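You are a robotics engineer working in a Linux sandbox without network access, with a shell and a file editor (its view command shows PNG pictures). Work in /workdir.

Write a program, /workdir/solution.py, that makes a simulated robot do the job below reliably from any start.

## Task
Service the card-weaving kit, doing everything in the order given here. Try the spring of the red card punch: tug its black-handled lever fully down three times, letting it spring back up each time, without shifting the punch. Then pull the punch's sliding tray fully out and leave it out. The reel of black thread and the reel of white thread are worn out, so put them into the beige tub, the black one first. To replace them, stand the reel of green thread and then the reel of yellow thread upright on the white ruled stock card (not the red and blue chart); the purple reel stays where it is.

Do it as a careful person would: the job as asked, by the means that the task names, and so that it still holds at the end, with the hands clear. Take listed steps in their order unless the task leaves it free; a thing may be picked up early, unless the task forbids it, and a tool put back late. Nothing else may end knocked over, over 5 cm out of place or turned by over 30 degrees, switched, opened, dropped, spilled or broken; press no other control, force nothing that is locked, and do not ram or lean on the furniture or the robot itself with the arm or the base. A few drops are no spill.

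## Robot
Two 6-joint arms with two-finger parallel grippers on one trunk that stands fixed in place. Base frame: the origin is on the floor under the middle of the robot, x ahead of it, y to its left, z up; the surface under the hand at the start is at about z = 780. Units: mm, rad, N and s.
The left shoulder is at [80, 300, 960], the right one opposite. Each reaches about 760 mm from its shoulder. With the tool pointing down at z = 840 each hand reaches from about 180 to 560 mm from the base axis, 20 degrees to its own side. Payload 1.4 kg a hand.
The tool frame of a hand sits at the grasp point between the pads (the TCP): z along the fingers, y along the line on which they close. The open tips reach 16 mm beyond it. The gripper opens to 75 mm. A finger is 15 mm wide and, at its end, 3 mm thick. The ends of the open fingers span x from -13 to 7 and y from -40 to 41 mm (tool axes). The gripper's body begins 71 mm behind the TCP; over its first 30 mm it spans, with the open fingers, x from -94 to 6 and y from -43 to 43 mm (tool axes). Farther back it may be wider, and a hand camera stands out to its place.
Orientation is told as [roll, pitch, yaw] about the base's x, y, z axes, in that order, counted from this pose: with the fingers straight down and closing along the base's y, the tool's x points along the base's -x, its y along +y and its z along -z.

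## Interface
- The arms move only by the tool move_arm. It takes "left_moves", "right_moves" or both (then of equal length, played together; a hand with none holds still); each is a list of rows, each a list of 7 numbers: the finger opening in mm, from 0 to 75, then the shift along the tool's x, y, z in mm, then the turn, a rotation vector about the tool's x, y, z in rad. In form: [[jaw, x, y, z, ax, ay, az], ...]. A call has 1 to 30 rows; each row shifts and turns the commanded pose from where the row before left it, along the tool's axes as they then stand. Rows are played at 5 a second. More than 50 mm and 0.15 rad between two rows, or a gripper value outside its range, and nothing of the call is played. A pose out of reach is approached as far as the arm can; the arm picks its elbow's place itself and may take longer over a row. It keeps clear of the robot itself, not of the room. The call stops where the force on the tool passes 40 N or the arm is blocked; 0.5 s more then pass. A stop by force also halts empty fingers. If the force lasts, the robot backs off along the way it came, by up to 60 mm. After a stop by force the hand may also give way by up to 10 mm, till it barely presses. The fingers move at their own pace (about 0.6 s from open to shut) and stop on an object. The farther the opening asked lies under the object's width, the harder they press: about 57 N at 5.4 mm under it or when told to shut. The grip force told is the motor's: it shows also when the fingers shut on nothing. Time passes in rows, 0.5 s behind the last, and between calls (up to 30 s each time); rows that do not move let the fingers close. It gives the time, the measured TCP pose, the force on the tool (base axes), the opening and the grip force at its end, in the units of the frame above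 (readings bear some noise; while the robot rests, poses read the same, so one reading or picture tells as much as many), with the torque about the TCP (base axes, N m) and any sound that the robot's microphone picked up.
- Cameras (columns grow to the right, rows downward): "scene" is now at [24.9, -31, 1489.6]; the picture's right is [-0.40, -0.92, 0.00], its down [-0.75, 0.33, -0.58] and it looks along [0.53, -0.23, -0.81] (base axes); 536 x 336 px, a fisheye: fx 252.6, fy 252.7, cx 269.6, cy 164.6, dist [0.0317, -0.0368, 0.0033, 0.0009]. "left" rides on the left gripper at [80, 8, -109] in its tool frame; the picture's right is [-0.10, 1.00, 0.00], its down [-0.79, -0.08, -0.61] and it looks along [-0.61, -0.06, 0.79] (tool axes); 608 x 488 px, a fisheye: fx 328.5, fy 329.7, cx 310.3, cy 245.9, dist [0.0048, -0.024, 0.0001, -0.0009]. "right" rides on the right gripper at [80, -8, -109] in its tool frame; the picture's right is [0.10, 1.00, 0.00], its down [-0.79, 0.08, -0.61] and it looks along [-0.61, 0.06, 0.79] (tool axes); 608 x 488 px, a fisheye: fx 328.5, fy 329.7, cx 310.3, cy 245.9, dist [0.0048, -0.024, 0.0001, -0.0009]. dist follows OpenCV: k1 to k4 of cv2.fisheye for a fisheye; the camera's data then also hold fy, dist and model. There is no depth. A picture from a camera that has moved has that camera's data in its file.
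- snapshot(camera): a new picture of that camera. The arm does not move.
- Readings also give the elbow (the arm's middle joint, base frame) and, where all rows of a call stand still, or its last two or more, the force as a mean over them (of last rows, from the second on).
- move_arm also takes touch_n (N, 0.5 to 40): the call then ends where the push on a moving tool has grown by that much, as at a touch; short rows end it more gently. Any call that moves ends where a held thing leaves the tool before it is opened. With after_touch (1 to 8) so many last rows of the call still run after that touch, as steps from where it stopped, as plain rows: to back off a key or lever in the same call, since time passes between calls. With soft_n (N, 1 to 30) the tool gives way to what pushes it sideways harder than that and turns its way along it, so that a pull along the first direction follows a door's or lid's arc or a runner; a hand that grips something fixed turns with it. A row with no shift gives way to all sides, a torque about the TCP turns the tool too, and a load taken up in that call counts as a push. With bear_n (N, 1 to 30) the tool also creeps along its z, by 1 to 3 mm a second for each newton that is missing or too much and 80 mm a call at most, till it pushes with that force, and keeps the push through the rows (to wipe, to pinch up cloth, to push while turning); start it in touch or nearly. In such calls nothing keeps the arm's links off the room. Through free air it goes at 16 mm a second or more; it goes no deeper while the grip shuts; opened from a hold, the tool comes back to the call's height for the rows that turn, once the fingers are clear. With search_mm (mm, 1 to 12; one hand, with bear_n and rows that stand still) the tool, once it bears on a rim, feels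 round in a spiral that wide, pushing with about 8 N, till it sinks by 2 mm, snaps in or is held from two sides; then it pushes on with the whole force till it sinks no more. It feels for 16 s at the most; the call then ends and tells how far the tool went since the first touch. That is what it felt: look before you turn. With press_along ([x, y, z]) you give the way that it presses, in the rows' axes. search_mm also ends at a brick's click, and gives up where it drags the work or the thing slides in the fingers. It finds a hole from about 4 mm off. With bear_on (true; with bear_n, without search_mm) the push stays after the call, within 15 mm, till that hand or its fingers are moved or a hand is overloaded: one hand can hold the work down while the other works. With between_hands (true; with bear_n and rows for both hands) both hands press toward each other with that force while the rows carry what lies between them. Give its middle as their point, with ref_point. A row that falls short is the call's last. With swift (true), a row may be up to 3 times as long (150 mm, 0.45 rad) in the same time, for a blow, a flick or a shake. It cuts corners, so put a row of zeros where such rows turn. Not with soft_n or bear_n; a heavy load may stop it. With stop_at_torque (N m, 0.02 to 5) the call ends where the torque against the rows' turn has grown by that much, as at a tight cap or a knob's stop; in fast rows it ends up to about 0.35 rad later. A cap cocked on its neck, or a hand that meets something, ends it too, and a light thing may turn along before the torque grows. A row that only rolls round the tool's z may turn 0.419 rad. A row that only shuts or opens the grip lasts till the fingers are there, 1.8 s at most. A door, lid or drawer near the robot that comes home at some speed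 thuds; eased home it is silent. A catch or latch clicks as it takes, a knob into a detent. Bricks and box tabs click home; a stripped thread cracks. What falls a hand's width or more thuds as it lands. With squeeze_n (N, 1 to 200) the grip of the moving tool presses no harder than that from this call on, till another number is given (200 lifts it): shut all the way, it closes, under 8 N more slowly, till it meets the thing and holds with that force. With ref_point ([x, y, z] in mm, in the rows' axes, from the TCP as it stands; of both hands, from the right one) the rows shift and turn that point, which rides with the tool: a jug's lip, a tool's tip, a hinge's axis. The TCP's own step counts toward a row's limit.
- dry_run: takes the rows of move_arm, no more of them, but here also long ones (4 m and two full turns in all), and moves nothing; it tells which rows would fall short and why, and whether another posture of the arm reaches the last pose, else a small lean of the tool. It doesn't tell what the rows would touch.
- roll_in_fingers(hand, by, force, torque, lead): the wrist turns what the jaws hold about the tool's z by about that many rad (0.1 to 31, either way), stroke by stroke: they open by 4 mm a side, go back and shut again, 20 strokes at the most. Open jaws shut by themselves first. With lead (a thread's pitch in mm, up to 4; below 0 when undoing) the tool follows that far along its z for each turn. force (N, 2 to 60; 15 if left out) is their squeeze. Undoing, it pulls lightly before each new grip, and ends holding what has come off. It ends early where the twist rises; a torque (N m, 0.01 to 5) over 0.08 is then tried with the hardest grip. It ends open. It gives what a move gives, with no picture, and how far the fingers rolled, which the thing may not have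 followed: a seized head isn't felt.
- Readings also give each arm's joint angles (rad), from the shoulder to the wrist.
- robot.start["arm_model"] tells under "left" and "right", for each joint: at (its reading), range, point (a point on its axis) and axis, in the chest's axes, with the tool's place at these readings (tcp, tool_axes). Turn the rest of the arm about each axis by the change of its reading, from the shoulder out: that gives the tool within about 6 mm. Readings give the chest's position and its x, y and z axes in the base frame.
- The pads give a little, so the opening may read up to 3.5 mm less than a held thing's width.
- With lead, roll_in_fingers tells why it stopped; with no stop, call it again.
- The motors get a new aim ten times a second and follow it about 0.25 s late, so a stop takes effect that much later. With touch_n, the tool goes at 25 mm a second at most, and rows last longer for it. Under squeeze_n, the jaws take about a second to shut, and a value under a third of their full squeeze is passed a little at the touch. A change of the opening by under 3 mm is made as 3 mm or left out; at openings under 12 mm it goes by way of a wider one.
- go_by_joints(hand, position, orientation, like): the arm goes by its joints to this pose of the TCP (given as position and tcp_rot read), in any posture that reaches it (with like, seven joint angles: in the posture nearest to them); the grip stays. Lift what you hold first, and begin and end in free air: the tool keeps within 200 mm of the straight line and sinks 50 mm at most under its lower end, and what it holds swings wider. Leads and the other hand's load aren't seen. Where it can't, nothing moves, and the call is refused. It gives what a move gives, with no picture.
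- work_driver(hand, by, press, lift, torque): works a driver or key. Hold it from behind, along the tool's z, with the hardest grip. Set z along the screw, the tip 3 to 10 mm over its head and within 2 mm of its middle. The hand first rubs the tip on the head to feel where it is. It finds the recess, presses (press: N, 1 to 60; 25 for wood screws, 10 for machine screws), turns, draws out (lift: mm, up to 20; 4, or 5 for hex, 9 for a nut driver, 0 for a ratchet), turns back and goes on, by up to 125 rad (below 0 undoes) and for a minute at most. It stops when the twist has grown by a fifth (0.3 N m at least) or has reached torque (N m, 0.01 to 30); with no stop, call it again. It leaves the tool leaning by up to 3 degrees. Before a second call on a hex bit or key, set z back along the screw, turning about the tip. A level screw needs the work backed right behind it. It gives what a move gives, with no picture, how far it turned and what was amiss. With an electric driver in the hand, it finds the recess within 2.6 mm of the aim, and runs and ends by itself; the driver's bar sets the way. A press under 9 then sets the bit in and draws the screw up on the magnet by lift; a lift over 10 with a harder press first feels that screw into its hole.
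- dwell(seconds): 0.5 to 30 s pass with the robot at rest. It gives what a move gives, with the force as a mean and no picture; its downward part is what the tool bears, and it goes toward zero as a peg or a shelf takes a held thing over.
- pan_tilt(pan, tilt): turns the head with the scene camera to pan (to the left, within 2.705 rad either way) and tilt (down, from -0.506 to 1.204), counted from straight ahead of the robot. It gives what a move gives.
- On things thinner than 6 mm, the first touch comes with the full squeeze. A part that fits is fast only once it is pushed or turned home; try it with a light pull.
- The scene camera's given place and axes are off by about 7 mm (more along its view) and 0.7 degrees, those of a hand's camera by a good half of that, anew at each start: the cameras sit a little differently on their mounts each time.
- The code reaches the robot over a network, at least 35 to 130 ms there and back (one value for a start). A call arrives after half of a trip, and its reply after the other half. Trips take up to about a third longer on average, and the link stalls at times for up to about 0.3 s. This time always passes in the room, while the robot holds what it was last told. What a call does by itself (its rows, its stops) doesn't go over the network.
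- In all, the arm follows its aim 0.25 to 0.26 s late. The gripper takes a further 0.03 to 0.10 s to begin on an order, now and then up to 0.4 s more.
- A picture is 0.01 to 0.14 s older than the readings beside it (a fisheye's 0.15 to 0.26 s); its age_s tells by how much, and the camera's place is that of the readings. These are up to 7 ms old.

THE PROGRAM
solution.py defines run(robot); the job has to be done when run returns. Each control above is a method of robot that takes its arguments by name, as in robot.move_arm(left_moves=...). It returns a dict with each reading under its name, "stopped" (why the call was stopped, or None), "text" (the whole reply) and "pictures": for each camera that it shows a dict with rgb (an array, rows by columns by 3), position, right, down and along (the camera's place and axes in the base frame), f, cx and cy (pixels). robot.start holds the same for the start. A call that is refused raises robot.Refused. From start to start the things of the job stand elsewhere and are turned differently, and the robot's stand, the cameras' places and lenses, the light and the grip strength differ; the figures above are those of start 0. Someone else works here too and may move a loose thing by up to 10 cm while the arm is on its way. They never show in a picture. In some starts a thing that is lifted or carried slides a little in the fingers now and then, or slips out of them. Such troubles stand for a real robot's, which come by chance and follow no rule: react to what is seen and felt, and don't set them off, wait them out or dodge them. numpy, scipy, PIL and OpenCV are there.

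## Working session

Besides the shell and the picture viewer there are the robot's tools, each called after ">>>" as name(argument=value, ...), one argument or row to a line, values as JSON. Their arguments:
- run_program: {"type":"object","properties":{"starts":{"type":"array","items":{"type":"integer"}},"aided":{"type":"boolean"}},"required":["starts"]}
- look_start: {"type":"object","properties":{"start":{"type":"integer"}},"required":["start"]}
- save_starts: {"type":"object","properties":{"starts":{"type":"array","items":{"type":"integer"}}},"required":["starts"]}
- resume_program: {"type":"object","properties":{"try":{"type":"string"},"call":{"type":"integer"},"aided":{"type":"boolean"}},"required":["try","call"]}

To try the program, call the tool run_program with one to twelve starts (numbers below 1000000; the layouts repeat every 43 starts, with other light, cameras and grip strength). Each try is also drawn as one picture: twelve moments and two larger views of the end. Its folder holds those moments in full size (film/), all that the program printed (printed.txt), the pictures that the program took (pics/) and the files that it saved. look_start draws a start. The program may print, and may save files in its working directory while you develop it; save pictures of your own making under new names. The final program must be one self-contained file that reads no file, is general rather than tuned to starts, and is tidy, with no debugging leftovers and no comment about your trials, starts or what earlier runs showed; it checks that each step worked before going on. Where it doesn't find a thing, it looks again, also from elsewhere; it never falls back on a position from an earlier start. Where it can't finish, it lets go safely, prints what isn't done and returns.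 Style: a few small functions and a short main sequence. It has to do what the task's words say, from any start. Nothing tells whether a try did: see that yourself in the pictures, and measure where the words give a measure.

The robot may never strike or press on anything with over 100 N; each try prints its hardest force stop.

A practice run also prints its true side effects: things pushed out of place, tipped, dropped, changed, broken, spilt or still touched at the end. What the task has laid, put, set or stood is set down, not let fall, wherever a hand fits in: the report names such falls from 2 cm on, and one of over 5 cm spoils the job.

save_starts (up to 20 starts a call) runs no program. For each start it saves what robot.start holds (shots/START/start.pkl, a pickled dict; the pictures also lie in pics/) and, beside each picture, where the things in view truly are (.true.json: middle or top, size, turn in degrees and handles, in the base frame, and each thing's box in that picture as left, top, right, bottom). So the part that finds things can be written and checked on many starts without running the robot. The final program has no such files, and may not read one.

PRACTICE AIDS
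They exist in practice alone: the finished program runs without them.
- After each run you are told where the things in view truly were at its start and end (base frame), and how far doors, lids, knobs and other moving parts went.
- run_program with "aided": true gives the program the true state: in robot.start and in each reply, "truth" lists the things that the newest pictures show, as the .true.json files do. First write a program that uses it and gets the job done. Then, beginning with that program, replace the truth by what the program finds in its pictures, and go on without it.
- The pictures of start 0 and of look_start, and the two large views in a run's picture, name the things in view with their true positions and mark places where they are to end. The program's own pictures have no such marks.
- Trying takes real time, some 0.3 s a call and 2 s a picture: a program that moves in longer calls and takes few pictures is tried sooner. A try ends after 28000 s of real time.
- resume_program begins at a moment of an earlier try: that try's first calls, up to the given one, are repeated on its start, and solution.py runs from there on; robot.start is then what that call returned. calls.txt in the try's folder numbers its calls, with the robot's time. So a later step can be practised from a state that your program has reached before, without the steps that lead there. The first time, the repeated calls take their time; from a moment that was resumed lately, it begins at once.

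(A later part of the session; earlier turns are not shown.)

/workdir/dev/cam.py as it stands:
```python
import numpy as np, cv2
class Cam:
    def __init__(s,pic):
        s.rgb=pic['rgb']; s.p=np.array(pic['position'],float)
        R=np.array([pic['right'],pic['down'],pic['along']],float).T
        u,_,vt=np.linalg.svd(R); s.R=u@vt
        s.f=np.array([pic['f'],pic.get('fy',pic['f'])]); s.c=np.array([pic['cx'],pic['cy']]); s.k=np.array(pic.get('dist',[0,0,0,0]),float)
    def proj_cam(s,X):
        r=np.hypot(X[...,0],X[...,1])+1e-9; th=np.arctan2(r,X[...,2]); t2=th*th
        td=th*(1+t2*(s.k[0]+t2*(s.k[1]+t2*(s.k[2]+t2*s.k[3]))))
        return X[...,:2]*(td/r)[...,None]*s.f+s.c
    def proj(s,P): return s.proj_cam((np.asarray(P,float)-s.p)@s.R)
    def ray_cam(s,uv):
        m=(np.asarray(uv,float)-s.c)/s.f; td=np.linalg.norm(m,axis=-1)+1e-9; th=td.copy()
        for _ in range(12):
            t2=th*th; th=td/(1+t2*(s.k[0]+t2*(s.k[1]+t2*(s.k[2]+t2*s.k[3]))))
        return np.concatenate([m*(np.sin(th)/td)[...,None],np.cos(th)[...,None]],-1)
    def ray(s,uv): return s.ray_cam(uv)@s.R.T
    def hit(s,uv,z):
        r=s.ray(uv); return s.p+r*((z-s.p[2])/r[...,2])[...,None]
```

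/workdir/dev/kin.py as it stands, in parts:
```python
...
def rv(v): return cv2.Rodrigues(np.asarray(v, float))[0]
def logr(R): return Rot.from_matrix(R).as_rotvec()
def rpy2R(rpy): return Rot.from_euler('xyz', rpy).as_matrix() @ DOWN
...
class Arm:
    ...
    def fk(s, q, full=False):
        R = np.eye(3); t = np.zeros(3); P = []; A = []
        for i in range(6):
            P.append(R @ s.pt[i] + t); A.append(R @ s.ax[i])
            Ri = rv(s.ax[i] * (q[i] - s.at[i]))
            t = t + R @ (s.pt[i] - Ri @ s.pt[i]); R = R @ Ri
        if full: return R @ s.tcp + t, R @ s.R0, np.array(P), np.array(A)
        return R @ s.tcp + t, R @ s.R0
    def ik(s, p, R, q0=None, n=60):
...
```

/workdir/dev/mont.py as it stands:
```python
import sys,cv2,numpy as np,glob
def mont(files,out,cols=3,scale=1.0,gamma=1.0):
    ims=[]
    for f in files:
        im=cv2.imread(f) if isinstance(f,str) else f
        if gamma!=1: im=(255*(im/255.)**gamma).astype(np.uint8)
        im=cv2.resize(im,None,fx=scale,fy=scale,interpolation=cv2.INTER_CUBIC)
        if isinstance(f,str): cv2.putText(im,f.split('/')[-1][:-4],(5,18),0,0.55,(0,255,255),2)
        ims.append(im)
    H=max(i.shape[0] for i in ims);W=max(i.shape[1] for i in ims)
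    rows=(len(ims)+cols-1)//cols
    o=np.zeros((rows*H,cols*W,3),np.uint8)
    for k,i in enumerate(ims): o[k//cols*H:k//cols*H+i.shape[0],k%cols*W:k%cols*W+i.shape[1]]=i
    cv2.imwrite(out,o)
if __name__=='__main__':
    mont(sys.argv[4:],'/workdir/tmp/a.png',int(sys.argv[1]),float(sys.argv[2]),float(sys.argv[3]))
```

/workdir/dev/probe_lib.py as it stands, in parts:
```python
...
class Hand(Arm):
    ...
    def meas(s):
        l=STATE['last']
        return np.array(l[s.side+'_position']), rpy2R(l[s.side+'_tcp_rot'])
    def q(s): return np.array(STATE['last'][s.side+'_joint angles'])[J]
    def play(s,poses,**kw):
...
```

>>> run_program(
  starts=[0,2,5,9],
  aided=true,
)

```text
start 0: the program ran to its end; ended at 156 s after 136 calls; force stops 0; side effects: none; picture: runs/006_start0/film.png
truly, at the start (base frame, mm): card punch lever middle [667.0, 60.0, 932.0], turned to -0.0 degrees (shut 0.0, open 36.0); card punch tray middle [659.0, 60.0, 801.0], slid to 0.0 (shut 0.0, open 120.0); thread spool middle [590.0, -154.0, 805.0], turned -90.0 degrees; waste tub middle [609.0, -359.0, 828.0], turned -3.0 degrees; thread spool middle [590.0, -186.0, 805.0], turned -90.0 degrees; thread spool middle [414.0, -112.0, 801.0], turned -168.0 degrees; pasteboard stock card middle [479.0, -236.0, 780.0], turned -92.0 degrees; thread spool middle [387.0, -155.0, 801.0], turned -90.0 degrees; ink pad middle [470.0, 450.0, 788.0], turned -90.0 degrees; thread spool middle [480.0, -470.0, 801.0], turned -90.0 degrees; sponge middle [600.0, 300.0, 796.0]; bead dish middle [590.0, -170.0, 796.0], turned -90.0 degrees; rubber stamp middle [630.0, 470.0, 819.0], turned -90.0 degrees; threading chart middle [733.0, -280.0, 780.0], its own corners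 [[677.0, -190.0, 780.0], [671.0, -365.0, 780.0], [789.0, -370.0, 780.0], [795.0, -194.0, 780.0]], 100% lying open; green card blank middle [740.0, 375.0, 780.0], turned -95.0 degrees; card punch middle [630.0, 60.0, 827.0], turned -90.0 degrees
truly, at the end (base frame, mm): card punch lever middle [667.0, 60.0, 932.0], turned to -0.0 degrees (shut 0.0, open 36.0); card punch tray middle [659.0, 60.0, 801.0], slid to 0.0 (shut 0.0, open 120.0); thread spool middle [590.0, -154.0, 805.0], turned -90.0 degrees; waste tub middle [609.0, -359.0, 828.0], turned -3.0 degrees; thread spool middle [590.0, -186.0, 805.0], turned -90.0 degrees; thread spool middle [414.0, -112.0, 801.0], turned -168.0 degrees; pasteboard stock card middle [479.0, -236.0, 780.0], turned -92.0 degrees; thread spool middle [387.0, -155.0, 801.0], turned -90.0 degrees; ink pad middle [470.0, 450.0, 788.0], turned -90.0 degrees; sponge middle [600.0, 300.0, 796.0]; rubber stamp middle [630.0, 470.0, 819.0], turned -90.0 degrees; bead dish middle [590.0, -170.0, 796.0], turned -90.0 degrees; thread spool middle [480.0, -470.0, 801.0], turned -90.0 degrees; card punch middle [630.0, 60.0, 827.0], turned -90.0 degrees; green card blank middle [740.0, 375.0, 780.0], turned -95.0 degrees; threading chart middle [733.0, -280.0, 780.0], its own corners [[677.0, -190.0, 780.0], [671.0, -365.0, 780.0], [789.0, -370.0, 780.0], [795.0, -194.0, 780.0]], 100% lying open
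truly, parts that move: card punch lever turns from 0 (shut) to 36 (open) degrees: -0 at the start, -0 to -0 on the way, -0 at the end; card punch tray slides from 0 (shut) to 120 (open) mm: 0 at the start, 0 to 0 on the way, 0 at the end; bead box lid turns from 0 (shut) to 170 (open) degrees: -0 at the start, -0 to -0 on the way, -0 at the end; card punch ram slides from 0 (shut) to 10 (open) mm: -0 at the start, -0 to -0 on the way, -0 at the end
9 1.174] [-0.282 -0.093  0.708] F [2.6, -0.3, 2.8] w 74.9 None t 94.3
right cmd [ 379.983 -300.013  979.985] err [-1.383  0.013  1.415] [ 0.394 -0.901 -0.592] F [-4.2, 0.3, -2.7] w 74.9 None t 97.6
left cmd [492.205 258.791 967.158] err [-1.005 -0.291 -1.358] [-0.425  0.534 -0.403] F [4.7, -0.8, 1.6] w 74.9 None t 100.6
left cmd [350.075 106.095 909.358] err [ 2.225 -0.195  1.042] [ 0.401 -0.908  1.015] F [-3.0, 1.8, -1.4] w 74.9 None t 104.5
left cmd [379.015  14.201 974.094] err [-3.615 -0.701 -7.194] [ 0.632  1.4   -0.685] F [-2.7, 2.1, -3.2] w 74.9 None t 107.0
left cmd [403.009 219.821 915.635] err [ 3.691 -0.021  5.765] [-0.251 -1.65   0.577] F [0.1, 0.0, 0.2] w 74.9 None t 109.9
left cmd [366.797 125.128 946.324] err [ 1.003 -1.728 -1.824] [-0.671  1.091 -0.401] F [0.2, 0.1, 0.0] w 74.9 None t 112.7
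left cmd [470.435   1.656 909.282] err [-2.935  1.844  5.418] [-0.052 -0.523  0.606] F [-6.8, 7.3, -2.3] w 74.9 None t 115.4
left cmd [352.47  115.356 933.919] err [ 5.93  -1.056 -4.119] [ 0.813 -0.482 -0.65 ] F [5.6, -4.2, 1.7] w 74.9 None t 117.9
left cmd [487.556 197.81  911.67 ] err [-3.956  2.09   1.33 ] [-0.313  0.046  0.656] F [-0.2, -0.9, -0.2] w 74.9 None t 121.0
left cmd [437.398 195.734 903.208] err [ 1.602 -0.334 -4.208] [ 0.045  0.817 -0.595] F [-1.0, 0.9, 0.2] w 74.9 None t 123.9
left cmd [443.952 222.502 916.375] err [-0.952 -0.402  3.925] [ 0.187 -0.83   0.399] F [-7.5, 2.1, -1.2] w 74.9 None t 128.1
left cmd [439.773 311.417 934.938] err [ 1.027 -2.017 -0.538] [-0.503  0.014 -0.741] F [-8.8, -1.7, -1.6] w 74.9 None t 133.8
left cmd [377.112 172.612 955.74 ] err [ 1.988  2.388 -2.44 ] [0.323 0.947 1.024] F [7.1, -1.2, 2.6] w 74.9 None t 137.9
left cmd [379.994 299.999 979.998] err [-1.394  0.901  1.002] [ 0.223 -0.845 -0.666] F [-3.7, -0.1, -1.1] w 74.9 None t 140.6
right cmd [ 520. -300. 1150.] err [ 5.1  1.2 -6.1] [-0.407  1.241  0.344] F [4.8, -0.6, 2.4] w 74.9 None t 143.6
right cmd [ 525.1 -298.8 1143.9] err [ 0.   0.  -0.2] [-0.017  0.115 -0.   ] F [2.6, -0.8, 0.9] w 74.9 None t 144.8
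right cmd [ 525.1 -298.8 1143.7] err [ 0.  -0.1 -0.1] [ 0.    -0.    -0.115] F [1.8, -0.4, 2.0] w 50.0 None t 147.3
right cmd [ 525.1 -298.9 1143.6] err [-0.1  0.  -0.1] [-0.017  0.055 -0.115] F [2.6, -0.1, 0.9] w 29.9 None t 149.8
right cmd [ 525.  -298.9 1143.5] err [ 0.  -0.1  0. ] [ 0.014 -0.056 -0.115] F [1.0, 0.7, -0.7] w 10.1 None t 152.3
right cmd [ 525.  -299.  1143.5] err [0. 0. 0.] [-0.017  0.055  0.115] F [1.6, 0.4, 1.0] w 0.0 None t 154.9

start 2: the program ran to its end; ended at 154 s after 136 calls; force stops 0; side effects: none; picture: runs/006_start2/film.png
truly, at the start (base frame, mm): card punch lever middle [717.0, 110.0, 932.0], turned to -0.0 degrees (shut 0.0, open 36.0); card punch tray middle [709.0, 110.0, 801.0], slid to 0.0 (shut 0.0, open 120.0); thread spool middle [640.0, -104.0, 805.0], turned -90.0 degrees; waste tub middle [646.0, -348.0, 828.0], turned -30.0 degrees; thread spool middle [640.0, -136.0, 805.0], turned -90.0 degrees; thread spool middle [614.0, -18.0, 801.0], turned 39.0 degrees; pasteboard stock card middle [472.0, -129.0, 780.0], turned -173.0 degrees; thread spool middle [517.0, -258.0, 801.0], turned 79.0 degrees; thread spool middle [530.0, -420.0, 801.0], turned -90.0 degrees; ink pad middle [520.0, 500.0, 788.0], turned -90.0 degrees; sponge middle [650.0, 350.0, 796.0]; bead dish middle [640.0, -120.0, 796.0], turned -90.0 degrees; rubber stamp middle [680.0, 520.0, 819.0], turned -90.0 degrees; card punch middle [680.0, 110.0, 827.0], turned -90.0 degrees; threading chart middle [783.0, -230.0, 780.0], its own corners [[727.0, -140.0, 780.0], [721.0, -315.0, 780.0], [839.0, -320.0, 780.0], [845.0, -144.0, 780.0]], 100% lying open; green card blank middle [790.0, 425.0, 780.0], turned -95.0 degrees
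truly, at the end (base frame, mm): card punch lever middle [717.0, 110.0, 932.0], turned to -0.0 degrees (shut 0.0, open 36.0); card punch tray middle [709.0, 110.0, 801.0], slid to 0.0 (shut 0.0, open 120.0); thread spool middle [640.0, -104.0, 805.0], turned -90.0 degrees; waste tub middle [646.0, -348.0, 828.0], turned -30.0 degrees; thread spool middle [640.0, -136.0, 805.0], turned -90.0 degrees; thread spool middle [614.0, -18.0, 801.0], turned 39.0 degrees; pasteboard stock card middle [472.0, -129.0, 780.0], turned -173.0 degrees; thread spool middle [517.0, -258.0, 801.0], turned 79.0 degrees; ink pad middle [520.0, 500.0, 788.0], turned -90.0 degrees; sponge middle [650.0, 350.0, 796.0]; thread spool middle [530.0, -420.0, 801.0], turned -90.0 degrees; rubber stamp middle [680.0, 520.0, 819.0], turned -90.0 degrees; bead dish middle [640.0, -120.0, 796.0], turned -90.0 degrees; card punch middle [680.0, 110.0, 827.0], turned -90.0 degrees
truly, parts that move: card punch lever turns from 0 (shut) to 36 (open) degrees: -0 at the start, -0 to -0 on the way, -0 at the end; card punch tray slides from 0 (shut) to 120 (open) mm: 0 at the start, 0 to 0 on the way, 0 at the end; bead box lid turns from 0 (shut) to 170 (open) degrees: -0 at the start, -0 to -0 on the way, -0 at the end; card punch ram slides from 0 (shut) to 10 (open) mm: -0 at the start, -0 to -0 on the way, -0 at the end
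369 1.174] [-0.223  0.218  0.621] F [2.8, -0.5, 0.4] w 74.9 None t 92.8
right cmd [ 379.984 -300.112  979.986] err [-0.584 -1.488  1.814] [ 0.392 -0.959 -0.764] F [1.4, -0.1, 1.0] w 74.9 None t 96.1
left cmd [492.205 258.791 967.158] err [-0.305  0.909 -0.558] [ 0.321  0.225 -0.365] F [2.0, 0.0, 0.6] w 74.9 None t 99.1
left cmd [350.075 106.095 909.358] err [ 3.725 -0.795  2.442] [-0.214 -0.911  1.149] F [-1.0, 1.8, -0.7] w 74.9 None t 103.0
left cmd [379.015  14.201 974.094] err [-6.215  2.099 -9.294] [ 0.935  1.758 -0.77 ] F [1.6, 0.2, -2.6] w 74.9 None t 105.5
left cmd [403.009 219.821 915.635] err [ 1.791 -5.021  8.665] [-0.624 -1.835  0.548] F [-4.0, 0.3, -1.8] w 74.9 None t 108.3
left cmd [366.797 125.128 946.324] err [ 2.503 -0.128 -2.724] [-0.112  0.915 -0.354] F [3.6, -1.2, 0.6] w 74.9 None t 111.0
left cmd [470.435   1.655 909.282] err [-2.135  3.345  3.318] [-0.395 -0.415  0.22 ] F [-6.2, 6.5, -1.6] w 74.9 None t 113.7
left cmd [352.448 115.391 933.918] err [ 5.752 -7.591 -4.418] [ 0.705 -0.419 -0.339] F [3.3, -4.1, 1.3] w 74.9 None t 116.2
left cmd [487.556 197.81  911.67 ] err [-4.656  5.69   6.23 ] [-0.534 -0.432  0.432] F [-9.8, 0.4, -1.6] w 74.9 None t 119.2
left cmd [437.398 195.734 903.208] err [ 1.202  1.366 -4.508] [ 0.182  1.393 -0.353] F [5.3, -1.8, 0.4] w 74.9 None t 122.1
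left cmd [443.952 222.502 916.375] err [-1.552 -1.002  3.025] [ 0.06  -1.4    0.412] F [-7.0, 1.2, -0.7] w 74.9 None t 126.2
left cmd [439.773 311.417 934.938] err [ 0.027 -2.817 -0.638] [-0.663  0.363 -0.633] F [-0.8, -1.2, -1.1] w 74.9 None t 131.9
left cmd [377.112 172.612 955.74 ] err [ 3.288  3.888 -3.74 ] [0.662 0.897 1.014] F [6.3, -0.5, 1.9] w 74.9 None t 135.9
left cmd [379.994 299.899 979.998] err [0.406 0.001 1.802] [-0.123 -0.9   -1.214] F [-3.4, -0.6, -2.4] w 74.9 None t 138.6
right cmd [ 520. -300. 1150.] err [ 3.8  0.1 -5. ] [-0.102  0.899  0.115] F [4.8, -1.0, 2.1] w 74.9 None t 141.6
right cmd [ 523.8 -299.9 1145. ] err [-0.1  0.1  0. ] [0.    0.    0.057] F [2.1, -0.3, 2.4] w 74.9 None t 142.7
right cmd [ 523.7 -299.8 1145. ] err [-0.1  0.1 -0.1] [ 0.004  0.    -0.   ] F [4.0, -0.3, 1.3] w 49.9 None t 145.2
right cmd [ 523.6 -299.7 1144.9] err [ 0.   0.1 -0.1] [-0.013  0.114  0.   ] F [3.9, -0.1, 2.1] w 30.0 None t 147.7
right cmd [ 523.5 -299.6 1144.7] err [ 0.  -0.3  0. ] [-0.001 -0.     0.057] F [2.8, -1.1, 1.7] w 10.1 None t 150.1
right cmd [ 523.5 -299.9 1144.6] err [-0.1  0.4  0. ] [ 0.001  0.    -0.057] F [3.3, 0.1, 1.1] w 0.0 None t 152.6

start 5: the program ran to its end; ended at 155 s after 136 calls; force stops 0; side effects: none; picture: runs/006_start5/film.png
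truly, at the start (base frame, mm): card punch lever middle [717.0, 60.0, 932.0], turned to -0.0 degrees (shut 0.0, open 36.0); card punch tray middle [709.0, 60.0, 801.0], slid to 0.0 (shut 0.0, open 120.0); thread spool middle [640.0, -154.0, 805.0], turned -90.0 degrees; waste tub middle [671.0, -307.0, 828.0], turned -77.0 degrees; thread spool middle [640.0, -186.0, 805.0], turned -90.0 degrees; thread spool middle [492.0, 10.0, 801.0], turned 34.0 degrees; pasteboard stock card middle [464.0, -180.0, 780.0], turned 67.0 degrees; thread spool middle [561.0, -181.0, 801.0], turned -124.0 degrees; ink pad middle [520.0, 450.0, 788.0], turned -90.0 degrees; thread spool middle [530.0, -470.0, 801.0], turned -90.0 degrees; sponge middle [650.0, 300.0, 796.0]; bead dish middle [640.0, -170.0, 796.0], turned -90.0 degrees; rubber stamp middle [680.0, 470.0, 819.0], turned -90.0 degrees; threading chart middle [783.0, -280.0, 780.0], its own corners [[727.0, -190.0, 780.0], [721.0, -365.0, 780.0], [839.0, -370.0, 780.0], [845.0, -194.0, 780.0]], 100% lying open; card punch middle [680.0, 60.0, 827.0], turned -90.0 degrees; green card blank middle [790.0, 375.0, 780.0], turned -95.0 degrees
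truly, at the end (base frame, mm): card punch lever middle [717.0, 60.0, 932.0], turned to -0.0 degrees (shut 0.0, open 36.0); card punch tray middle [709.0, 60.0, 801.0], slid to 0.0 (shut 0.0, open 120.0); thread spool middle [640.0, -154.0, 805.0], turned -90.0 degrees; waste tub middle [671.0, -307.0, 828.0], turned -77.0 degrees; thread spool middle [640.0, -186.0, 805.0], turned -90.0 degrees; thread spool middle [492.0, 10.0, 801.0], turned 34.0 degrees; pasteboard stock card middle [464.0, -180.0, 780.0], turned 67.0 degrees; thread spool middle [561.0, -181.0, 801.0], turned -124.0 degrees; ink pad middle [520.0, 450.0, 788.0], turned -90.0 degrees; sponge middle [650.0, 300.0, 796.0]; rubber stamp middle [680.0, 470.0, 819.0], turned -90.0 degrees; thread spool middle [530.0, -470.0, 801.0], turned -90.0 degrees; bead dish middle [640.0, -170.0, 796.0], turned -90.0 degrees
truly, parts that move: card punch lever turns from 0 (shut) to 36 (open) degrees: -0 at the start, -0 to -0 on the way, -0 at the end; card punch tray slides from 0 (shut) to 120 (open) mm: 0 at the start, 0 to 0 on the way, 0 at the end; bead box lid turns from 0 (shut) to 170 (open) degrees: -0 at the start, -0 to -0 on the way, -0 at the end; card punch ram slides from 0 (shut) to 10 (open) mm: -0 at the start, -0 to -0 on the way, -0 at the end
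176  1.369 -1.026] [-0.131  0.284  0.908] F [2.2, 0.4, -0.1] w 75.0 None t 93.7
right cmd [ 379.983 -300.112  979.987] err [-0.583 -0.988  1.213] [ 0.395 -0.616 -0.765] F [-7.1, -0.1, -4.0] w 75.0 None t 97.0
left cmd [492.205 258.791 967.158] err [-1.105  2.009 -1.158] [ 0.023  0.65  -0.021] F [2.7, 0.2, -1.1] w 75.0 None t 100.0
left cmd [350.075 106.095 909.359] err [ 2.825 -0.595  1.641] [ 0.045 -1.107  0.697] F [-5.0, 3.1, -2.0] w 75.0 None t 104.0
left cmd [379.015  14.201 974.094] err [-2.515  0.899 -7.094] [ 0.584  1.624 -0.754] F [-3.1, 4.1, -4.8] w 75.0 None t 106.5
left cmd [403.009 219.821 915.635] err [ 0.891 -1.921  2.465] [-0.428 -1.972  0.323] F [-2.6, 0.2, -1.1] w 75.0 None t 109.4
left cmd [366.797 125.128 946.324] err [ 0.603 -1.128 -0.724] [-0.431  1.085 -0.379] F [-3.7, 1.4, -1.9] w 75.0 None t 112.2
left cmd [470.435   1.656 909.282] err [-1.135  3.744  3.818] [ 0.008 -0.188  0.333] F [-7.6, 8.0, -1.7] w 75.0 None t 114.9
left cmd [352.47  115.356 933.919] err [ 4.43  -4.156 -1.619] [ 0.412 -0.849 -0.267] F [4.5, -2.5, 1.1] w 75.0 None t 117.4
left cmd [487.556 197.81  911.67 ] err [-4.656  1.39   0.83 ] [-0.116  0.178  0.186] F [-9.0, 0.0, -2.7] w 75.0 None t 120.5
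left cmd [437.398 195.734 903.208] err [ 2.102  0.166 -4.008] [-0.095  1.084 -0.128] F [1.2, 0.4, 0.3] w 75.0 None t 123.5
left cmd [443.952 222.502 916.375] err [-1.252 -0.402  4.225] [ 0.003 -1.341  0.295] F [-5.0, 1.4, -0.2] w 75.0 None t 127.5
left cmd [439.773 311.417 934.938] err [ 0.127 -1.817 -0.538] [-0.188  0.495 -0.614] F [-9.6, -0.4, -2.7] w 75.0 None t 133.4
left cmd [377.112 172.612 955.74 ] err [ 2.388  2.288 -3.74 ] [0.111 0.542 0.606] F [4.5, -2.3, 1.5] w 75.0 None t 137.3
left cmd [379.992 299.898 979.997] err [-1.592  0.602  1.503] [ 0.109 -0.729 -0.791] F [-7.4, 0.1, -3.8] w 75.0 None t 140.2
right cmd [ 520. -300. 1150.] err [ 2.1 -1.2 -1.1] [-0.037  0.503  0.172] F [2.9, -0.5, 1.3] w 75.0 None t 143.2
right cmd [ 522.1 -301.2 1148.9] err [-0.1  0.1  0.1] [-0.002 -0.     0.   ] F [3.3, -0.5, 0.5] w 75.0 None t 144.3
right cmd [ 522.  -301.1 1148.9] err [0.  0.4 0. ] [0.001 0.    0.115] F [4.0, -0.9, 0.7] w 50.0 None t 146.8
right cmd [ 521.9 -300.7 1148.8] err [ 0.  -0.4 -0.1] [-0.     0.    -0.057] F [3.1, -0.3, 1.8] w 30.0 None t 149.3
right cmd [ 521.9 -301.1 1148.7] err [-0.1  0.4 -0.1] [ 0.001  0.    -0.   ] F [3.6, -0.5, 1.6] w 9.9 None t 151.9
right cmd [ 521.9 -300.5 1148.6] err [ 0.  -0.4 -0.1] [0. 0. 0.] F [2.8, -0.2, 1.8] w 0.0 None t 154.2

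start 9: the program ran to its end; ended at 157 s after 136 calls; force stops 0; side effects: none; picture: runs/006_start9/film.png
truly, at the start (base frame, mm): card punch lever middle [667.0, 60.0, 932.0], turned to -0.0 degrees (shut 0.0, open 36.0); card punch tray middle [659.0, 60.0, 801.0], slid to 0.0 (shut 0.0, open 120.0); thread spool middle [590.0, -154.0, 805.0], turned -90.0 degrees; waste tub middle [605.0, -381.0, 828.0], turned -19.0 degrees; thread spool middle [590.0, -186.0, 805.0], turned -90.0 degrees; thread spool middle [431.0, 98.0, 801.0], turned -32.0 degrees; pasteboard stock card middle [408.0, -107.0, 780.0], turned 95.0 degrees; thread spool middle [392.0, -280.0, 801.0], turned -52.0 degrees; ink pad middle [470.0, 450.0, 788.0], turned -90.0 degrees; thread spool middle [480.0, -470.0, 801.0], turned -90.0 degrees; sponge middle [600.0, 300.0, 796.0]; bead dish middle [590.0, -170.0, 796.0], turned -90.0 degrees; rubber stamp middle [630.0, 470.0, 819.0], turned -90.0 degrees; threading chart middle [733.0, -280.0, 780.0], its own corners [[677.0, -190.0, 780.0], [671.0, -365.0, 780.0], [789.0, -370.0, 780.0], [795.0, -194.0, 780.0]], 100% lying open; green card blank middle [740.0, 375.0, 780.0], turned -95.0 degrees; card punch middle [630.0, 60.0, 827.0], turned -90.0 degrees
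truly, at the end (base frame, mm): card punch lever middle [667.0, 60.0, 932.0], turned to -0.0 degrees (shut 0.0, open 36.0); card punch tray middle [659.0, 60.0, 801.0], slid to 0.0 (shut 0.0, open 120.0); thread spool middle [590.0, -154.0, 805.0], turned -90.0 degrees; waste tub middle [605.0, -381.0, 828.0], turned -19.0 degrees; thread spool middle [590.0, -186.0, 805.0], turned -90.0 degrees; thread spool middle [431.0, 98.0, 801.0], turned -32.0 degrees; pasteboard stock card middle [408.0, -107.0, 780.0], turned 95.0 degrees; thread spool middle [392.0, -280.0, 801.0], turned -52.0 degrees; ink pad middle [470.0, 450.0, 788.0], turned -90.0 degrees; sponge middle [600.0, 300.0, 796.0]; rubber stamp middle [630.0, 470.0, 819.0], turned -90.0 degrees; bead dish middle [590.0, -170.0, 796.0], turned -90.0 degrees; thread spool middle [480.0, -470.0, 801.0], turned -90.0 degrees; threading chart middle [733.0, -280.0, 780.0], its own corners [[677.0, -190.0, 780.0], [671.0, -365.0, 780.0], [789.0, -370.0, 780.0], [795.0, -194.0, 780.0]], 100% lying open; card punch middle [630.0, 60.0, 827.0], turned -90.0 degrees; green card blank middle [740.0, 375.0, 780.0], turned -95.0 degrees
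truly, parts that move: card punch lever turns from 0 (shut) to 36 (open) degrees: -0 at the start, -0 to -0 on the way, -0 at the end; card punch tray slides from 0 (shut) to 120 (open) mm: 0 at the start, 0 to 0 on the way, 0 at the end; bead box lid turns from 0 (shut) to 170 (open) degrees: -0 at the start, -0 to -0 on the way, -0 at the end; card punch ram slides from 0 (shut) to 10 (open) mm: -0 at the start, -0 to -0 on the way, -0 at the end
.169 -0.726] [0.23  0.274 0.766] F [2.7, 0.2, -0.7] w 74.9 None t 94.8
right cmd [ 379.984 -300.012  979.986] err [-0.684  0.112  2.914] [ 0.052 -0.785 -0.682] F [-1.8, 0.0, 0.1] w 74.9 None t 98.2
left cmd [492.205 258.791 967.158] err [-3.205 -0.191 -0.458] [ 0.09   0.876 -0.36 ] F [1.5, 1.0, -1.2] w 74.9 None t 101.2
left cmd [350.075 106.095 909.358] err [ 4.025 -0.295  3.842] [-0.24  -1.197  1.048] F [-0.7, -0.3, 0.1] w 74.9 None t 105.1
left cmd [379.015  14.201 974.094] err [-4.515  0.599 -8.694] [ 0.877  1.513 -0.573] F [-2.7, 2.6, -2.5] w 74.9 None t 107.5
left cmd [403.009 219.821 915.635] err [ 1.791 -4.021  6.065] [-0.536 -1.701  0.339] F [-3.9, -1.3, 0.4] w 74.9 None t 110.4
left cmd [366.797 125.128 946.324] err [ 2.903  2.072 -3.024] [-0.272  0.84  -0.49 ] F [5.0, -0.7, 0.9] w 74.9 None t 113.2
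left cmd [470.433   1.656 909.28 ] err [-3.733  1.844  3.62 ] [-0.333 -0.204  0.39 ] F [-5.9, 5.6, -1.6] w 74.9 None t 116.0
left cmd [352.47  115.356 933.919] err [ 5.53  -2.456 -1.719] [ 0.593 -0.644 -0.853] F [4.3, -2.4, 1.6] w 74.9 None t 118.5
left cmd [487.556 197.81  911.67 ] err [-5.556  2.79   2.13 ] [-0.037  0.041  0.867] F [-5.9, -0.1, -1.2] w 74.9 None t 121.7
left cmd [437.398 195.734 903.208] err [ 2.602  0.266 -3.808] [-0.448  1.143 -0.554] F [3.5, -2.7, 0.5] w 74.9 None t 124.7
left cmd [443.952 222.502 916.375] err [-1.552 -1.802  4.325] [ 0.405 -1.237  0.185] F [-6.4, 1.3, -1.2] w 74.9 None t 128.9
left cmd [439.773 311.417 934.938] err [ 1.327 -2.017 -1.538] [-0.467  0.057 -0.337] F [0.9, -0.2, 0.2] w 74.9 None t 134.7
left cmd [377.112 172.612 955.74 ] err [ 1.888  2.788 -1.24 ] [0.137 0.593 0.794] F [6.6, -1.3, 2.7] w 74.9 None t 138.6
left cmd [379.993 299.998 979.998] err [-0.393 -1.198  2.202] [ 0.169 -0.386 -0.672] F [-4.8, -0.8, -2.4] w 74.9 None t 141.4
right cmd [ 520. -300. 1150.] err [ 2.1  1.9 -3.8] [-0.027  0.618  0.172] F [3.9, -0.6, 0.4] w 74.9 None t 144.4
right cmd [ 522.1 -298.1 1146.2] err [ 0.1  0.1 -0.2] [-0.004 -0.    -0.057] F [3.3, -0.5, 1.8] w 74.9 None t 145.5
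right cmd [ 522.1 -298.  1145.9] err [ 0.  -0.1 -0.1] [-0.307  0.032  0.059] F [3.2, -0.5, 1.4] w 50.2 None t 148.1
right cmd [ 522.1 -298.1 1145.8] err [-0.1  0.3 -0.1] [0.007 0.003 0.057] F [4.4, -1.4, 2.0] w 30.0 None t 150.6
right cmd [ 522.  -297.8 1145.7] err [ 0.  -0.6  0.1] [ 0.002  0.001 -0.   ] F [2.2, 0.3, 0.6] w 9.9 None t 153.2
right cmd [ 521.9 -298.4 1145.7] err [0.  0.4 0. ] [ 0.001  0.001 -0.   ] F [1.5, -0.4, 1.1] w 0.0 None t 155.7
```

```bash
cd /workdir/dev; cat > ba.py <<'EOF'
import sys,pickle,time,numpy as np,cv2
from cam import *; from kin import *
from scipy.optimize import least_squares
from scipy.sparse import lil_matrix
np.set_printoptions(precision=2,suppress=True,linewidth=150)
def ortho(c,x0,y0,n,res,z=780):
    xs=x0+res*np.arange(n); ys=y0+res*np.arange(n)
    P=np.stack(list(np.meshgrid(xs,ys))+[np.full((n,n),z)],-1).astype(np.float32)
    X=(P-c.p)@c.R; uv=c.proj_cam(X).astype(np.float32)
    d=np.linalg.norm(X,axis=-1)
    ok=(X[...,2]/d>0.55)&((c.p[2]-z)/d>0.35)&(uv[...,0]>2)&(uv[...,0]<c.rgb.shape[1]-3)&(uv[...,1]>2)&(uv[...,1]<c.rgb.shape[0]-3)
    return cv2.remap(c.rgb,uv[...,0],uv[...,1],cv2.INTER_LINEAR),ok,uv
def gmask(c):
    m=np.ones(c.rgb.shape[:2],np.uint8)
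    for P in ([(215,180),(245,190),(250,340),(380,340),(375,190),(410,180),(550,330),(500,488),(130,488),(80,330)],):
        cv2.fillPoly(m,[np.array(P,np.int32)],0)
    cv2.rectangle(m,(250,180),(375,335),1,-1)
    return m
def feats(c,res=0.9):
    n=700; x0=c.p[0]-res*n/2+100; y0=c.p[1]-res*n/2
    im,ok,uv=ortho(c,x0,y0,n,res)
    ok&=cv2.remap(gmask(c),uv[...,0],uv[...,1],cv2.INTER_NEAREST)>0
    g=cv2.cvtColor(im,cv2.COLOR_RGB2GRAY).astype(np.float32); g=np.log(g+8)
    g=g-cv2.GaussianBlur(g,(0,0),12); g=np.clip(128+g*400,0,255).astype(np.uint8)
    sift=cv2.SIFT_create(2500,contrastThreshold=0.03,edgeThreshold=20)
    k=sift.detect(g,cv2.erode(ok.astype(np.uint8),np.ones((9,9))))
    k=list({(round(p.pt[0],1),round(p.pt[1],1)):p for p in k}.values())
    for p in k: p.angle=0
    k,D=sift.compute(g,k)
    xy=np.array([p.pt for p in k])*res+[x0,y0]
    P=np.c_[xy,np.full(len(xy),780)]
    X=(P-c.p)@c.R
    return xy,D,X/np.linalg.norm(X,axis=1)[:,None]
def match(a,b,gate=60):
    M=(np.linalg.norm(a[0][:,None]-b[0][None],axis=-1)<gate).astype(np.uint8)
    m=cv2.BFMatcher().knnMatch(a[1],b[1],2,mask=M)
    m=np.array([(x[0].queryIdx,x[0].trainIdx) for x in m if len(x)==2 and x[0].distance<0.8*x[1].distance])
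    if len(m)<12: return None
    H,inl=cv2.findHomography(a[0][m[:,0]],b[0][m[:,1]],cv2.RANSAC,1.5)
    if H is None or inl.sum()<15: return None
    return m[inl[:,0]>0]
if __name__=='__main__':
    L=pickle.load(open(sys.argv[1]+'/log.pkl','rb'))
    V=[(cam,Cam(r['pictures'][cam]),st) for tag,cam,r,st in L if cam!='scene' and tag!='finger']
    t=time.time();F=[feats(c) for _,c,_ in V]; print('feat',time.time()-t,[len(f[0]) for f in F][:10])
    pairs=[]
    for i in range(len(V)):
        for j in range(i):
            m=match(F[i],F[j])
            if m is not None: pairs.append((i,j,F[i][2][m[:,0]],F[j][2][m[:,1]]))
    print('pairs',len(pairs),time.time()-t,np.percentile([len(p[2]) for p in pairs],[10,50,90]))
    print('deg',[sum(1 for p in pairs if i in p[:2]) for i in range(len(V))])
    pickle.dump(pairs,open(sys.argv[1]+'/pairs.pkl','wb'))
EOF
for s in 0 2; do python3 ba.py ../runs/006_start$s > /tmp/o$s & done; wait; for s in 5 9; do python3 ba.py ../runs/006_start$s >/tmp/o$s & done; wait; cat /tmp/o[0259]
```

```text
feat 7.982279062271118 [1652, 1593, 1849, 1865, 1768, 1777, 1594, 1630, 1822, 1588]
pairs 481 63.423640966415405 [ 25. 125. 392.]
deg [17, 33, 24, 22, 25, 26, 33, 21, 21, 33, 31, 19, 34, 27, 31, 32, 28, 31, 31, 33, 25, 24, 31, 28, 28, 25, 7, 22, 30, 22, 25, 30, 23, 19, 21, 18, 12, 20]
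feat 7.77939772605896 [1596, 1704, 1908, 1844, 1748, 1816, 1686, 1599, 1896, 1708]
pairs 485 62.49577498435974 [ 31.4 165.  391.6]
deg [21, 35, 25, 24, 27, 25, 33, 21, 20, 33, 32, 24, 33, 27, 30, 31, 29, 32, 31, 35, 25, 14, 31, 28, 29, 26, 8, 21, 30, 22, 25, 28, 28, 22, 20, 17, 12, 16]
feat 7.4432902336120605 [1672, 1666, 1953, 1935, 1809, 1868, 1613, 1656, 1887, 1667]
pairs 442 66.24508547782898 [ 33.3 184.5 435.9]
deg [19, 34, 22, 19, 28, 24, 32, 18, 18, 30, 25, 19, 30, 3, 26, 30, 28, 29, 31, 33, 22, 15, 25, 28, 28, 22, 8, 23, 28, 22, 26, 28, 26, 18, 22, 16, 11, 18]
feat 7.576698303222656 [1562, 1630, 1848, 1885, 1790, 1781, 1612, 1638, 1827, 1684]
pairs 465 62.07858753204346 [ 35.  170.  433.8]
deg [19, 35, 22, 24, 28, 25, 34, 21, 21, 32, 29, 24, 31, 25, 27, 29, 29, 27, 28, 35, 22, 17, 25, 27, 28, 21, 7, 24, 30, 20, 25, 31, 27, 18, 19, 15, 11, 18]
```

```bash
cd /workdir/dev; cat > ba2.py <<'EOF'
from ba import *
def hitp(p,R,r,z=780):
    w=r@R.T; s=(z-p[2])/w[:,2]; X=p+w*s[:,None]
    # jac wrt (dp, dw world rot about the camera)
    A=np.eye(3)[None]-w[:,:,None]*np.array([0,0,1.])[None,None,:]/w[:,2][:,None,None]
    v=X-p; S=np.zeros((len(v),3,3)); S[:,0,1]=v[:,2];S[:,0,2]=-v[:,1];S[:,1,0]=-v[:,2];S[:,1,2]=v[:,0];S[:,2,0]=v[:,1];S[:,2,1]=-v[:,0]
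    return X[:,:2],np.concatenate([A,A@S],2)[:,:2],s,w
def solve(V,pairs):
    P=[c.p.copy() for c in V];R=[c.R.copy() for c in V];n=len(V)
    for it in range(15):
        H=np.zeros((6*n,6*n));g=np.zeros(6*n);res=[]
        for i,j,a,b in pairs:
            Xa,Ja,sa,wa=hitp(P[i],R[i],a);Xb,Jb,sb,wb=hitp(P[j],R[j],b)
            sig=np.hypot(sa/np.abs(wa[:,2])**.5,sb/np.abs(wb[:,2])**.5)/330*0.5
            e=(Xa-Xb)/sig[:,None]; en=np.linalg.norm(e,axis=1); res.append(en)
            w=1/(1+(en/max(1.0,30*0.5**it))**2)
            # remove shrink bias: residual scale follows the distance
            Jm=np.concatenate([Ja,-Jb],2)/sig[:,None,None]
            Jm[:,:,2]-=e*0.5/(P[i][2]-780);Jm[:,:,8]-=e*0.5/(P[j][2]-780)
            idx=np.r_[6*i:6*i+6,6*j:6*j+6]
            H[np.ix_(idx,idx)]+=np.einsum('n,nka,nkb->ab',w,Jm,Jm); g[idx]+=np.einsum('n,nka,nk->a',w,Jm,e)
        for i in range(n):
            W=np.r_[[1/5.**2]*3,[1/0.05**2]*3]; e=np.r_[P[i]-V[i].p,logr(R[i]@V[i].R.T)]
            H[range(6*i,6*i+6),range(6*i,6*i+6)]+=W; g[6*i:6*i+6]+=W*e
        d=-np.linalg.solve(H,g).reshape(n,6)
        for i in range(n): P[i]+=d[i,:3];R[i]=rv(d[i,3:])@R[i]
    print('median res',np.median(np.concatenate(res)))
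    return P,R
if __name__=='__main__':
    L=pickle.load(open(sys.argv[1]+'/log.pkl','rb'))
    E=[(cam,Cam(r['pictures'][cam]),st,r) for tag,cam,r,st in L if cam!='scene' and tag!='finger']
    V=[e[1] for e in E]
    P,R=solve(V,pickle.load(open(sys.argv[1]+'/pairs.pkl','rb')))
    import copy
    C=[]
    for c,p,r in zip(V,P,R): c=copy.copy(c);c.p=p;c.R=r;C.append(c)
    tr=L[0][2]['truth']; tr=tr if isinstance(tr,list) else tr['things']
    A=[];B=[];ims=[]
    for t in tr:
        if t['name']=='thread spool':
            x,y=t['centre'][:2];z=t['foot_top_z'][1]
            st=[]
            for c in C:
                im,ok,uv=ortho(c,x-30,y-30,240,0.25,z)
                if ok.all() and gmask(c)[int(uv[120,120,1]),int(uv[120,120,0])] and np.linalg.norm(c.p-[x,y,z])<330: st.append(im)
            if len(st)<3: continue
            m=np.median(st,0).astype(np.uint8); g=m.mean(2).astype(np.float32)
            s=cv2.GaussianBlur(g,(0,0),20)-cv2.GaussianBlur(g,(0,0),7); s[:70]=0;s[170:]=0;s[:,:70]=0;s[:,170:]=0
            k=np.unravel_index(s.argmax(),s.shape); A.append([x-30+k[1]*.25,y-30+k[0]*.25]);B.append([x,y])
            cv2.circle(m,(int(k[1]),int(k[0])),56,(255,0,0),1);ims.append(m[:,:,::-1])
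    cv2.imwrite(sys.argv[1]+'/tops.png',np.hstack(ims))
    A=np.array(A)@[1,1j];B=np.array(B)@[1,1j]
    k=np.vdot(A-A.mean(),B-B.mean())/np.vdot(A-A.mean(),A-A.mean()); t0=B.mean()-k*A.mean()
    print('scale',abs(k),'rot',np.degrees(np.angle(k)),'shift',np.round(B.mean()-A.mean(),1),'res',np.abs(k*A+t0-B))
    out=[]
    for e,c in zip(E,C):
        w=k*(c.p[0]+1j*c.p[1])+t0; p=np.array([w.real,w.imag,780+abs(k)*(c.p[2]-780)]);r=rv([0,0,np.angle(k)])@c.R
        out.append((p,r))
    pickle.dump(out,open(sys.argv[1]+'/poses.pkl','wb'))
    for side in ('right','left'):
        D=[]
        for e,(p,r) in zip(E,out):
            if e[0]!=side: continue
            dR=r@e[1].R.T; tcp=np.array(e[2][side+'_position'])
            D.append(np.r_[p+dR@(tcp-e[1].p)-tcp,np.degrees(logr(dR))])
        D=np.array(D);print(side,'tcp err mean',D.mean(0),'std',D.std(0))
EOF
for s in 0 2 5 9; do python3 ba2.py ../runs/006_start$s; done; python3 mont.py 1 1 1 ../runs/006_start*/tops.png
```

```text
median res 0.5791403809958122
scale 1.0065631382530313 rot -0.510755177900536 shift (-3.5-0.4j) res [0.16 0.13 0.11 0.27 0.12]
right tcp err mean [-2.29  1.67  8.98  1.62 -2.83 -1.  ] std [3.07 3.26 2.82 0.83 0.85 0.32]
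left tcp err mean [ 0.15 -0.48  2.41 -0.17 -0.21 -0.73] std [1.95 1.53 1.18 0.46 0.47 0.11]
median res 0.556729556518608
scale 1.0146712923840684 rot -0.5725722333853246 shift (-1.9-0.8j) res [0.11 0.09 0.1  0.07]
right tcp err mean [-4.27  1.63  7.3  -1.73 -3.25  2.38] std [2.83 3.01 6.4  1.16 0.99 0.44]
left tcp err mean [-2.21  9.12 -1.88 -1.62  3.35  0.68] std [1.4  3.67 4.55 1.05 0.48 0.59]
median res 0.5080953183944152
scale 1.0095695229394488 rot -0.27148057342113785 shift (-5.9-3.5j) res [0.18 0.22 0.34 0.31 0.19]
right tcp err mean [-8.17  0.22  7.66 -2.96 -2.98  3.95] std [5.5  4.02 8.74 1.38 1.97 0.73]
left tcp err mean [-0.45  6.02  1.84  0.45 -0.92  2.27] std [2.75 1.89 1.48 0.69 0.38 0.2 ]
median res 0.5407646233188551
scale 0.9968913922283181 rot 1.0388030074597914 shift (0.6+3.4j) res [0.29 0.21 0.33 0.27 0.42]
right tcp err mean [ 1.79 -1.37 -6.42 -3.84  1.52  1.51] std [3.77 2.39 1.69 0.75 1.17 0.75]
left tcp err mean [-5.06 -0.05  5.14 -0.18 -1.83  0.11] std [2.43 2.15 0.91 0.31 0.12 0.15]
```

View /workdir/tmp/a.png

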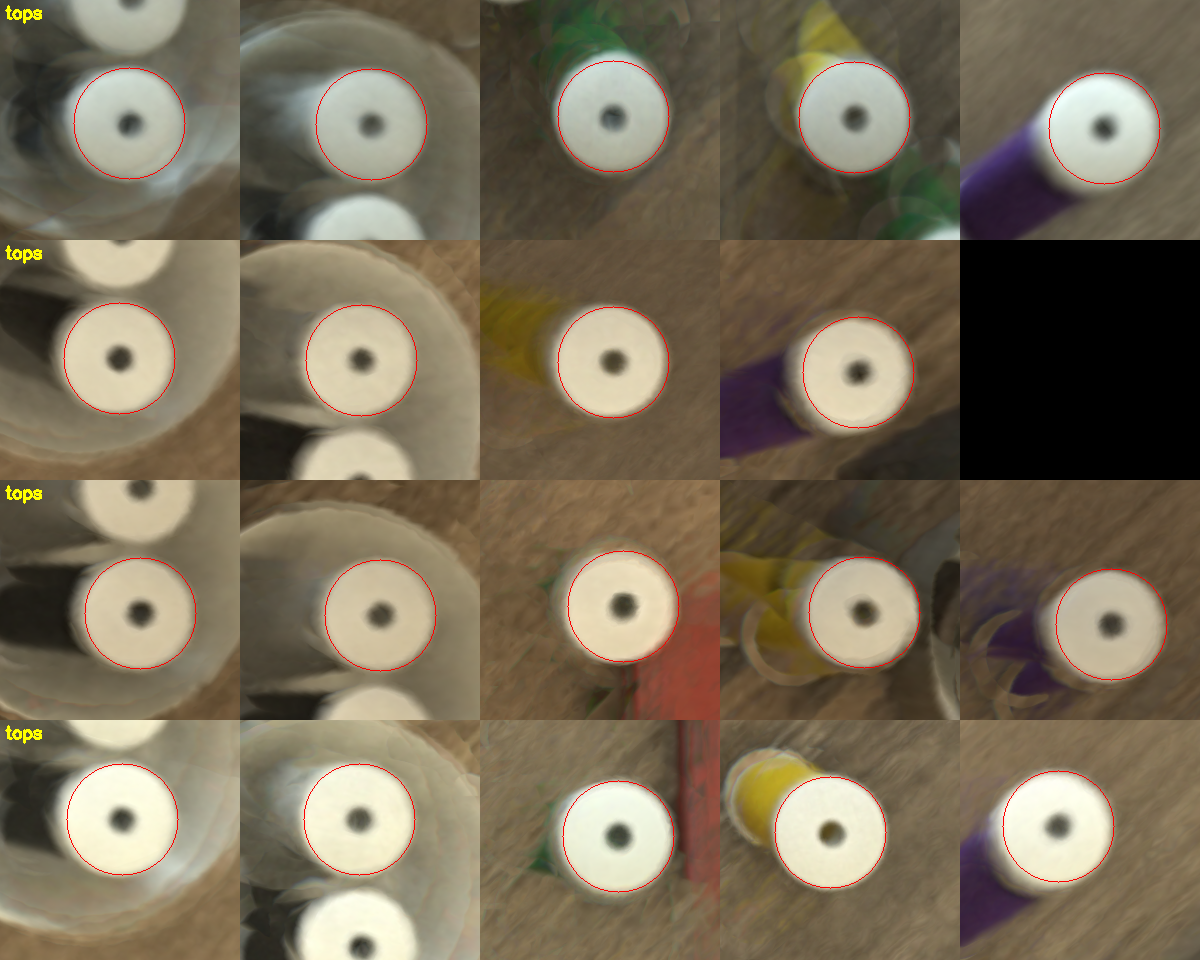

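```bash
cd /workdir/dev; cat > fitm.py <<'EOF'
from ba import *
def load(run):
    L=pickle.load(open(run+'/log.pkl','rb'))
    E=[(cam,Cam(r['pictures'][cam]),st) for tag,cam,r,st in L if cam!='scene' and tag!='finger']
    return E,pickle.load(open(run+'/poses.pkl','rb'))
def grav(a,q):
    p,R,P,A=a.fk(q,True)
    com=[(P[1]+P[2])/2,(P[2]+P[3])/2,P[3],P[4],p+R@[-44,0,-120]]; m=[1.2,0.9,0.4,0.4,0.9]
    tau=np.zeros(6)
    for i in range(1,6):
        for k in range(i-1,5): tau[i]+=A[i]@np.cross((com[k]-P[i])/1000,[0,0,-9.81*m[k]])
    return tau
for s in (0,2,5,9):
    st0=pickle.load(open(f'../shots/{s}/start.pkl','rb'))
    E,T=load(f'../runs/006_start{s}')
    for side in ('right',):
        a=Arm(st0,side); D=[]; qprev=None
        for (cam,c,st),(p,R) in zip(E,T):
            if cam!=side: continue
            q=np.array(st[side+'_joint angles'])[J]; tp=np.array(st[side+'_position']); tR=rpy2R(st[side+'_tcp_rot'])
            q,e=a.ik(tp,tR,q)
            D.append((q,tR.T@(c.p-tp),tR.T@c.R,p,R,grav(a,q),np.sign(q-qprev) if qprev is not None else 0*q)); qprev=q
        for name,use in (('off',[1,0,0,0,0]),('off+mount',[1,1,0,0,0]),('+grav',[1,1,1,0,0]),('+gain',[1,1,1,1,0]),('+lash',[1,1,1,0,1]),('all',[1,1,1,1,1])):
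            sg=np.r_[[0.06]*6,[3]*3,[0.01]*3,[0.01]*6,[0.02]*6,[0.01]*6]*np.repeat(use,6)
            def f(x,raw=False):
                x_=x*sg;o=[]
                for q,mp,mR,p,R,tau,dr in D:
                    tp,tR=a.fk(q+x_[:6]+x_[12:18]*tau+x_[18:24]*(q-a.at)+x_[24:30]*dr)
                    cp=tp+tR@(mp+x_[6:9]); cR=tR@rv(x_[9:12])@mR
                    w=logr(cR@R.T); o.append(np.r_[cp-p+np.cross(w,tp-cp),w])
                o=np.array(o)
                if raw: return o
                return np.r_[(o/np.r_[[1]*3,[0.003]*3]).ravel(),x]
            r=least_squares(f,np.zeros(30),loss='soft_l1'); o=f(r.x,True); x=r.x*sg
            print(s,side,name,'rms',o[:,:3].std(0),np.degrees(o[:,3:].std(0)))
            if name in('+grav','all'): print('    off',np.degrees(x[:6]),'mount',x[6:9],np.degrees(x[9:12]),'grav',np.degrees(x[13:18]),*(('gain',x[18:24]*100,'lash',np.degrees(x[24:])) if name=='all' else ()))
EOF
python3 fitm.py
```

```text
0 right off rms [2.15 3.56 4.04] [0.14 0.46 0.12]
0 right off+mount rms [1.9  3.18 3.36] [0.15 0.43 0.14]
0 right +grav rms [1.84 3.27 2.45] [0.16 0.54 0.14]
    off [-0.29 -3.33  2.67 -3.41 -0.9   1.45] mount [-0.34  1.18 -5.06] [-0.29 -0.18 -0.04] grav [ 0.11  0.04  0.21  0.61 -0.  ]
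0 right +gain rms [1.5  1.43 2.16] [0.16 0.52 0.35]
0 right +lash rms [1.79 2.93 2.4 ] [0.15 0.56 0.22]
0 right all rms [1.5  1.29 2.11] [0.15 0.52 0.34]
    off [-0.36 -4.55  4.47 -3.08 -0.95  1.4 ] mount [-0.59  0.66 -5.95] [-0.22 -0.12 -0.02] grav [ 0.21 -0.22 -1.3  -0.   -0.  ] gain [ 2.09 -3.68 -2.59 -3.18  0.42  0.09] lash [-0.11  0.04 -0.01 -0.09 -0.11 -0.2 ]
2 right off rms [2.48 3.65 5.3 ] [0.29 0.9  0.14]
2 right off+mount rms [2.22 3.11 5.26] [0.28 0.94 0.14]
2 right +grav rms [2.2  3.14 5.35] [0.3  1.02 0.15]
    off [ 0.56 -3.32  2.74 -3.9   0.64 -2.41] mount [ 1.94  1.5  -5.28] [ 0.36 -0.18 -0.16] grav [ 0.08  0.16 -0.08  0.41  0.  ]
2 right +gain rms [2.   1.74 4.04] [0.27 0.77 0.29]
2 right +lash rms [2.04 2.92 5.43] [0.29 1.04 0.21]
2 right all rms [1.94 1.36 3.95] [0.26 0.77 0.3 ]
    off [  0.5  -15.26  10.95  -4.12   0.53  -2.49] mount [ 2.14  1.17 -6.91] [ 0.47 -0.06 -0.12] grav [ 1.33 -1.21 -0.5  -0.06  0.  ] gain [  2.11 -17.63  -1.3   -1.42   0.82  -0.01] lash [-0.16 -0.08 -0.11 -0.13 -0.12 -0.21]
5 right off rms [5.14 4.81 8.37] [0.43 1.71 0.18]
5 right off+mount rms [4.78 3.98 8.45] [0.36 1.71 0.15]
5 right +grav rms [4.73 3.94 8.38] [0.35 1.81 0.16]
    off [ 1.02 -3.93  3.36 -3.79  1.44 -4.16] mount [ 4.93 -0.19 -6.65] [ 0.3   0.21 -0.05] grav [ 0.12  0.02 -0.04  1.09 -0.  ]
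5 right +gain rms [4.59 2.92 8.18] [0.35 1.78 0.3 ]
5 right +lash rms [4.69 3.78 8.45] [0.36 1.81 0.19]
5 right all rms [4.52 2.56 8.19] [0.35 1.77 0.33]
    off [ 0.97 -5.45  5.44 -3.07  1.3  -4.26] mount [ 5.16 -0.88 -7.48] [0.46 0.29 0.02] grav [ 0.26 -0.31 -2.17  0.01 -0.  ] gain [ 1.89 -3.9  -2.77 -4.18 -0.55 -0.  ] lash [-0.15  0.04 -0.04 -0.16 -0.03 -0.19]
9 right off rms [2.57 2.73 2.24] [0.25 0.16 0.16]
9 right off+mount rms [1.87 2.6  1.22] [0.21 0.16 0.14]
9 right +grav rms [1.68 2.55 1.1 ] [0.2  0.19 0.15]
    off [ 1.54  0.86 -1.31  1.3   3.66 -1.72] mount [-2.74 -2.39  5.06] [-0.02  0.38  0.13] grav [-0.01  0.07  0.42 -0.76 -0.  ]
9 right +gain rms [1.4  1.41 0.67] [0.2  0.18 0.24]
9 right +lash rms [1.43 1.7  1.12] [0.18 0.19 0.13]
9 right all rms [1.29 1.32 0.71] [0.18 0.18 0.2 ]
    off [ 1.69  2.32 -2.92  0.6   3.76 -1.62] mount [-3.11 -2.73  3.57] [-0.09  0.31  0.13] grav [-0.13  0.37  1.46 -0.03  0.  ] gain [-0.62  2.58  1.22  2.53  1.01 -0.12] lash [-0.18 -0.12 -0.08  0.01 -0.12  0.1 ]
```

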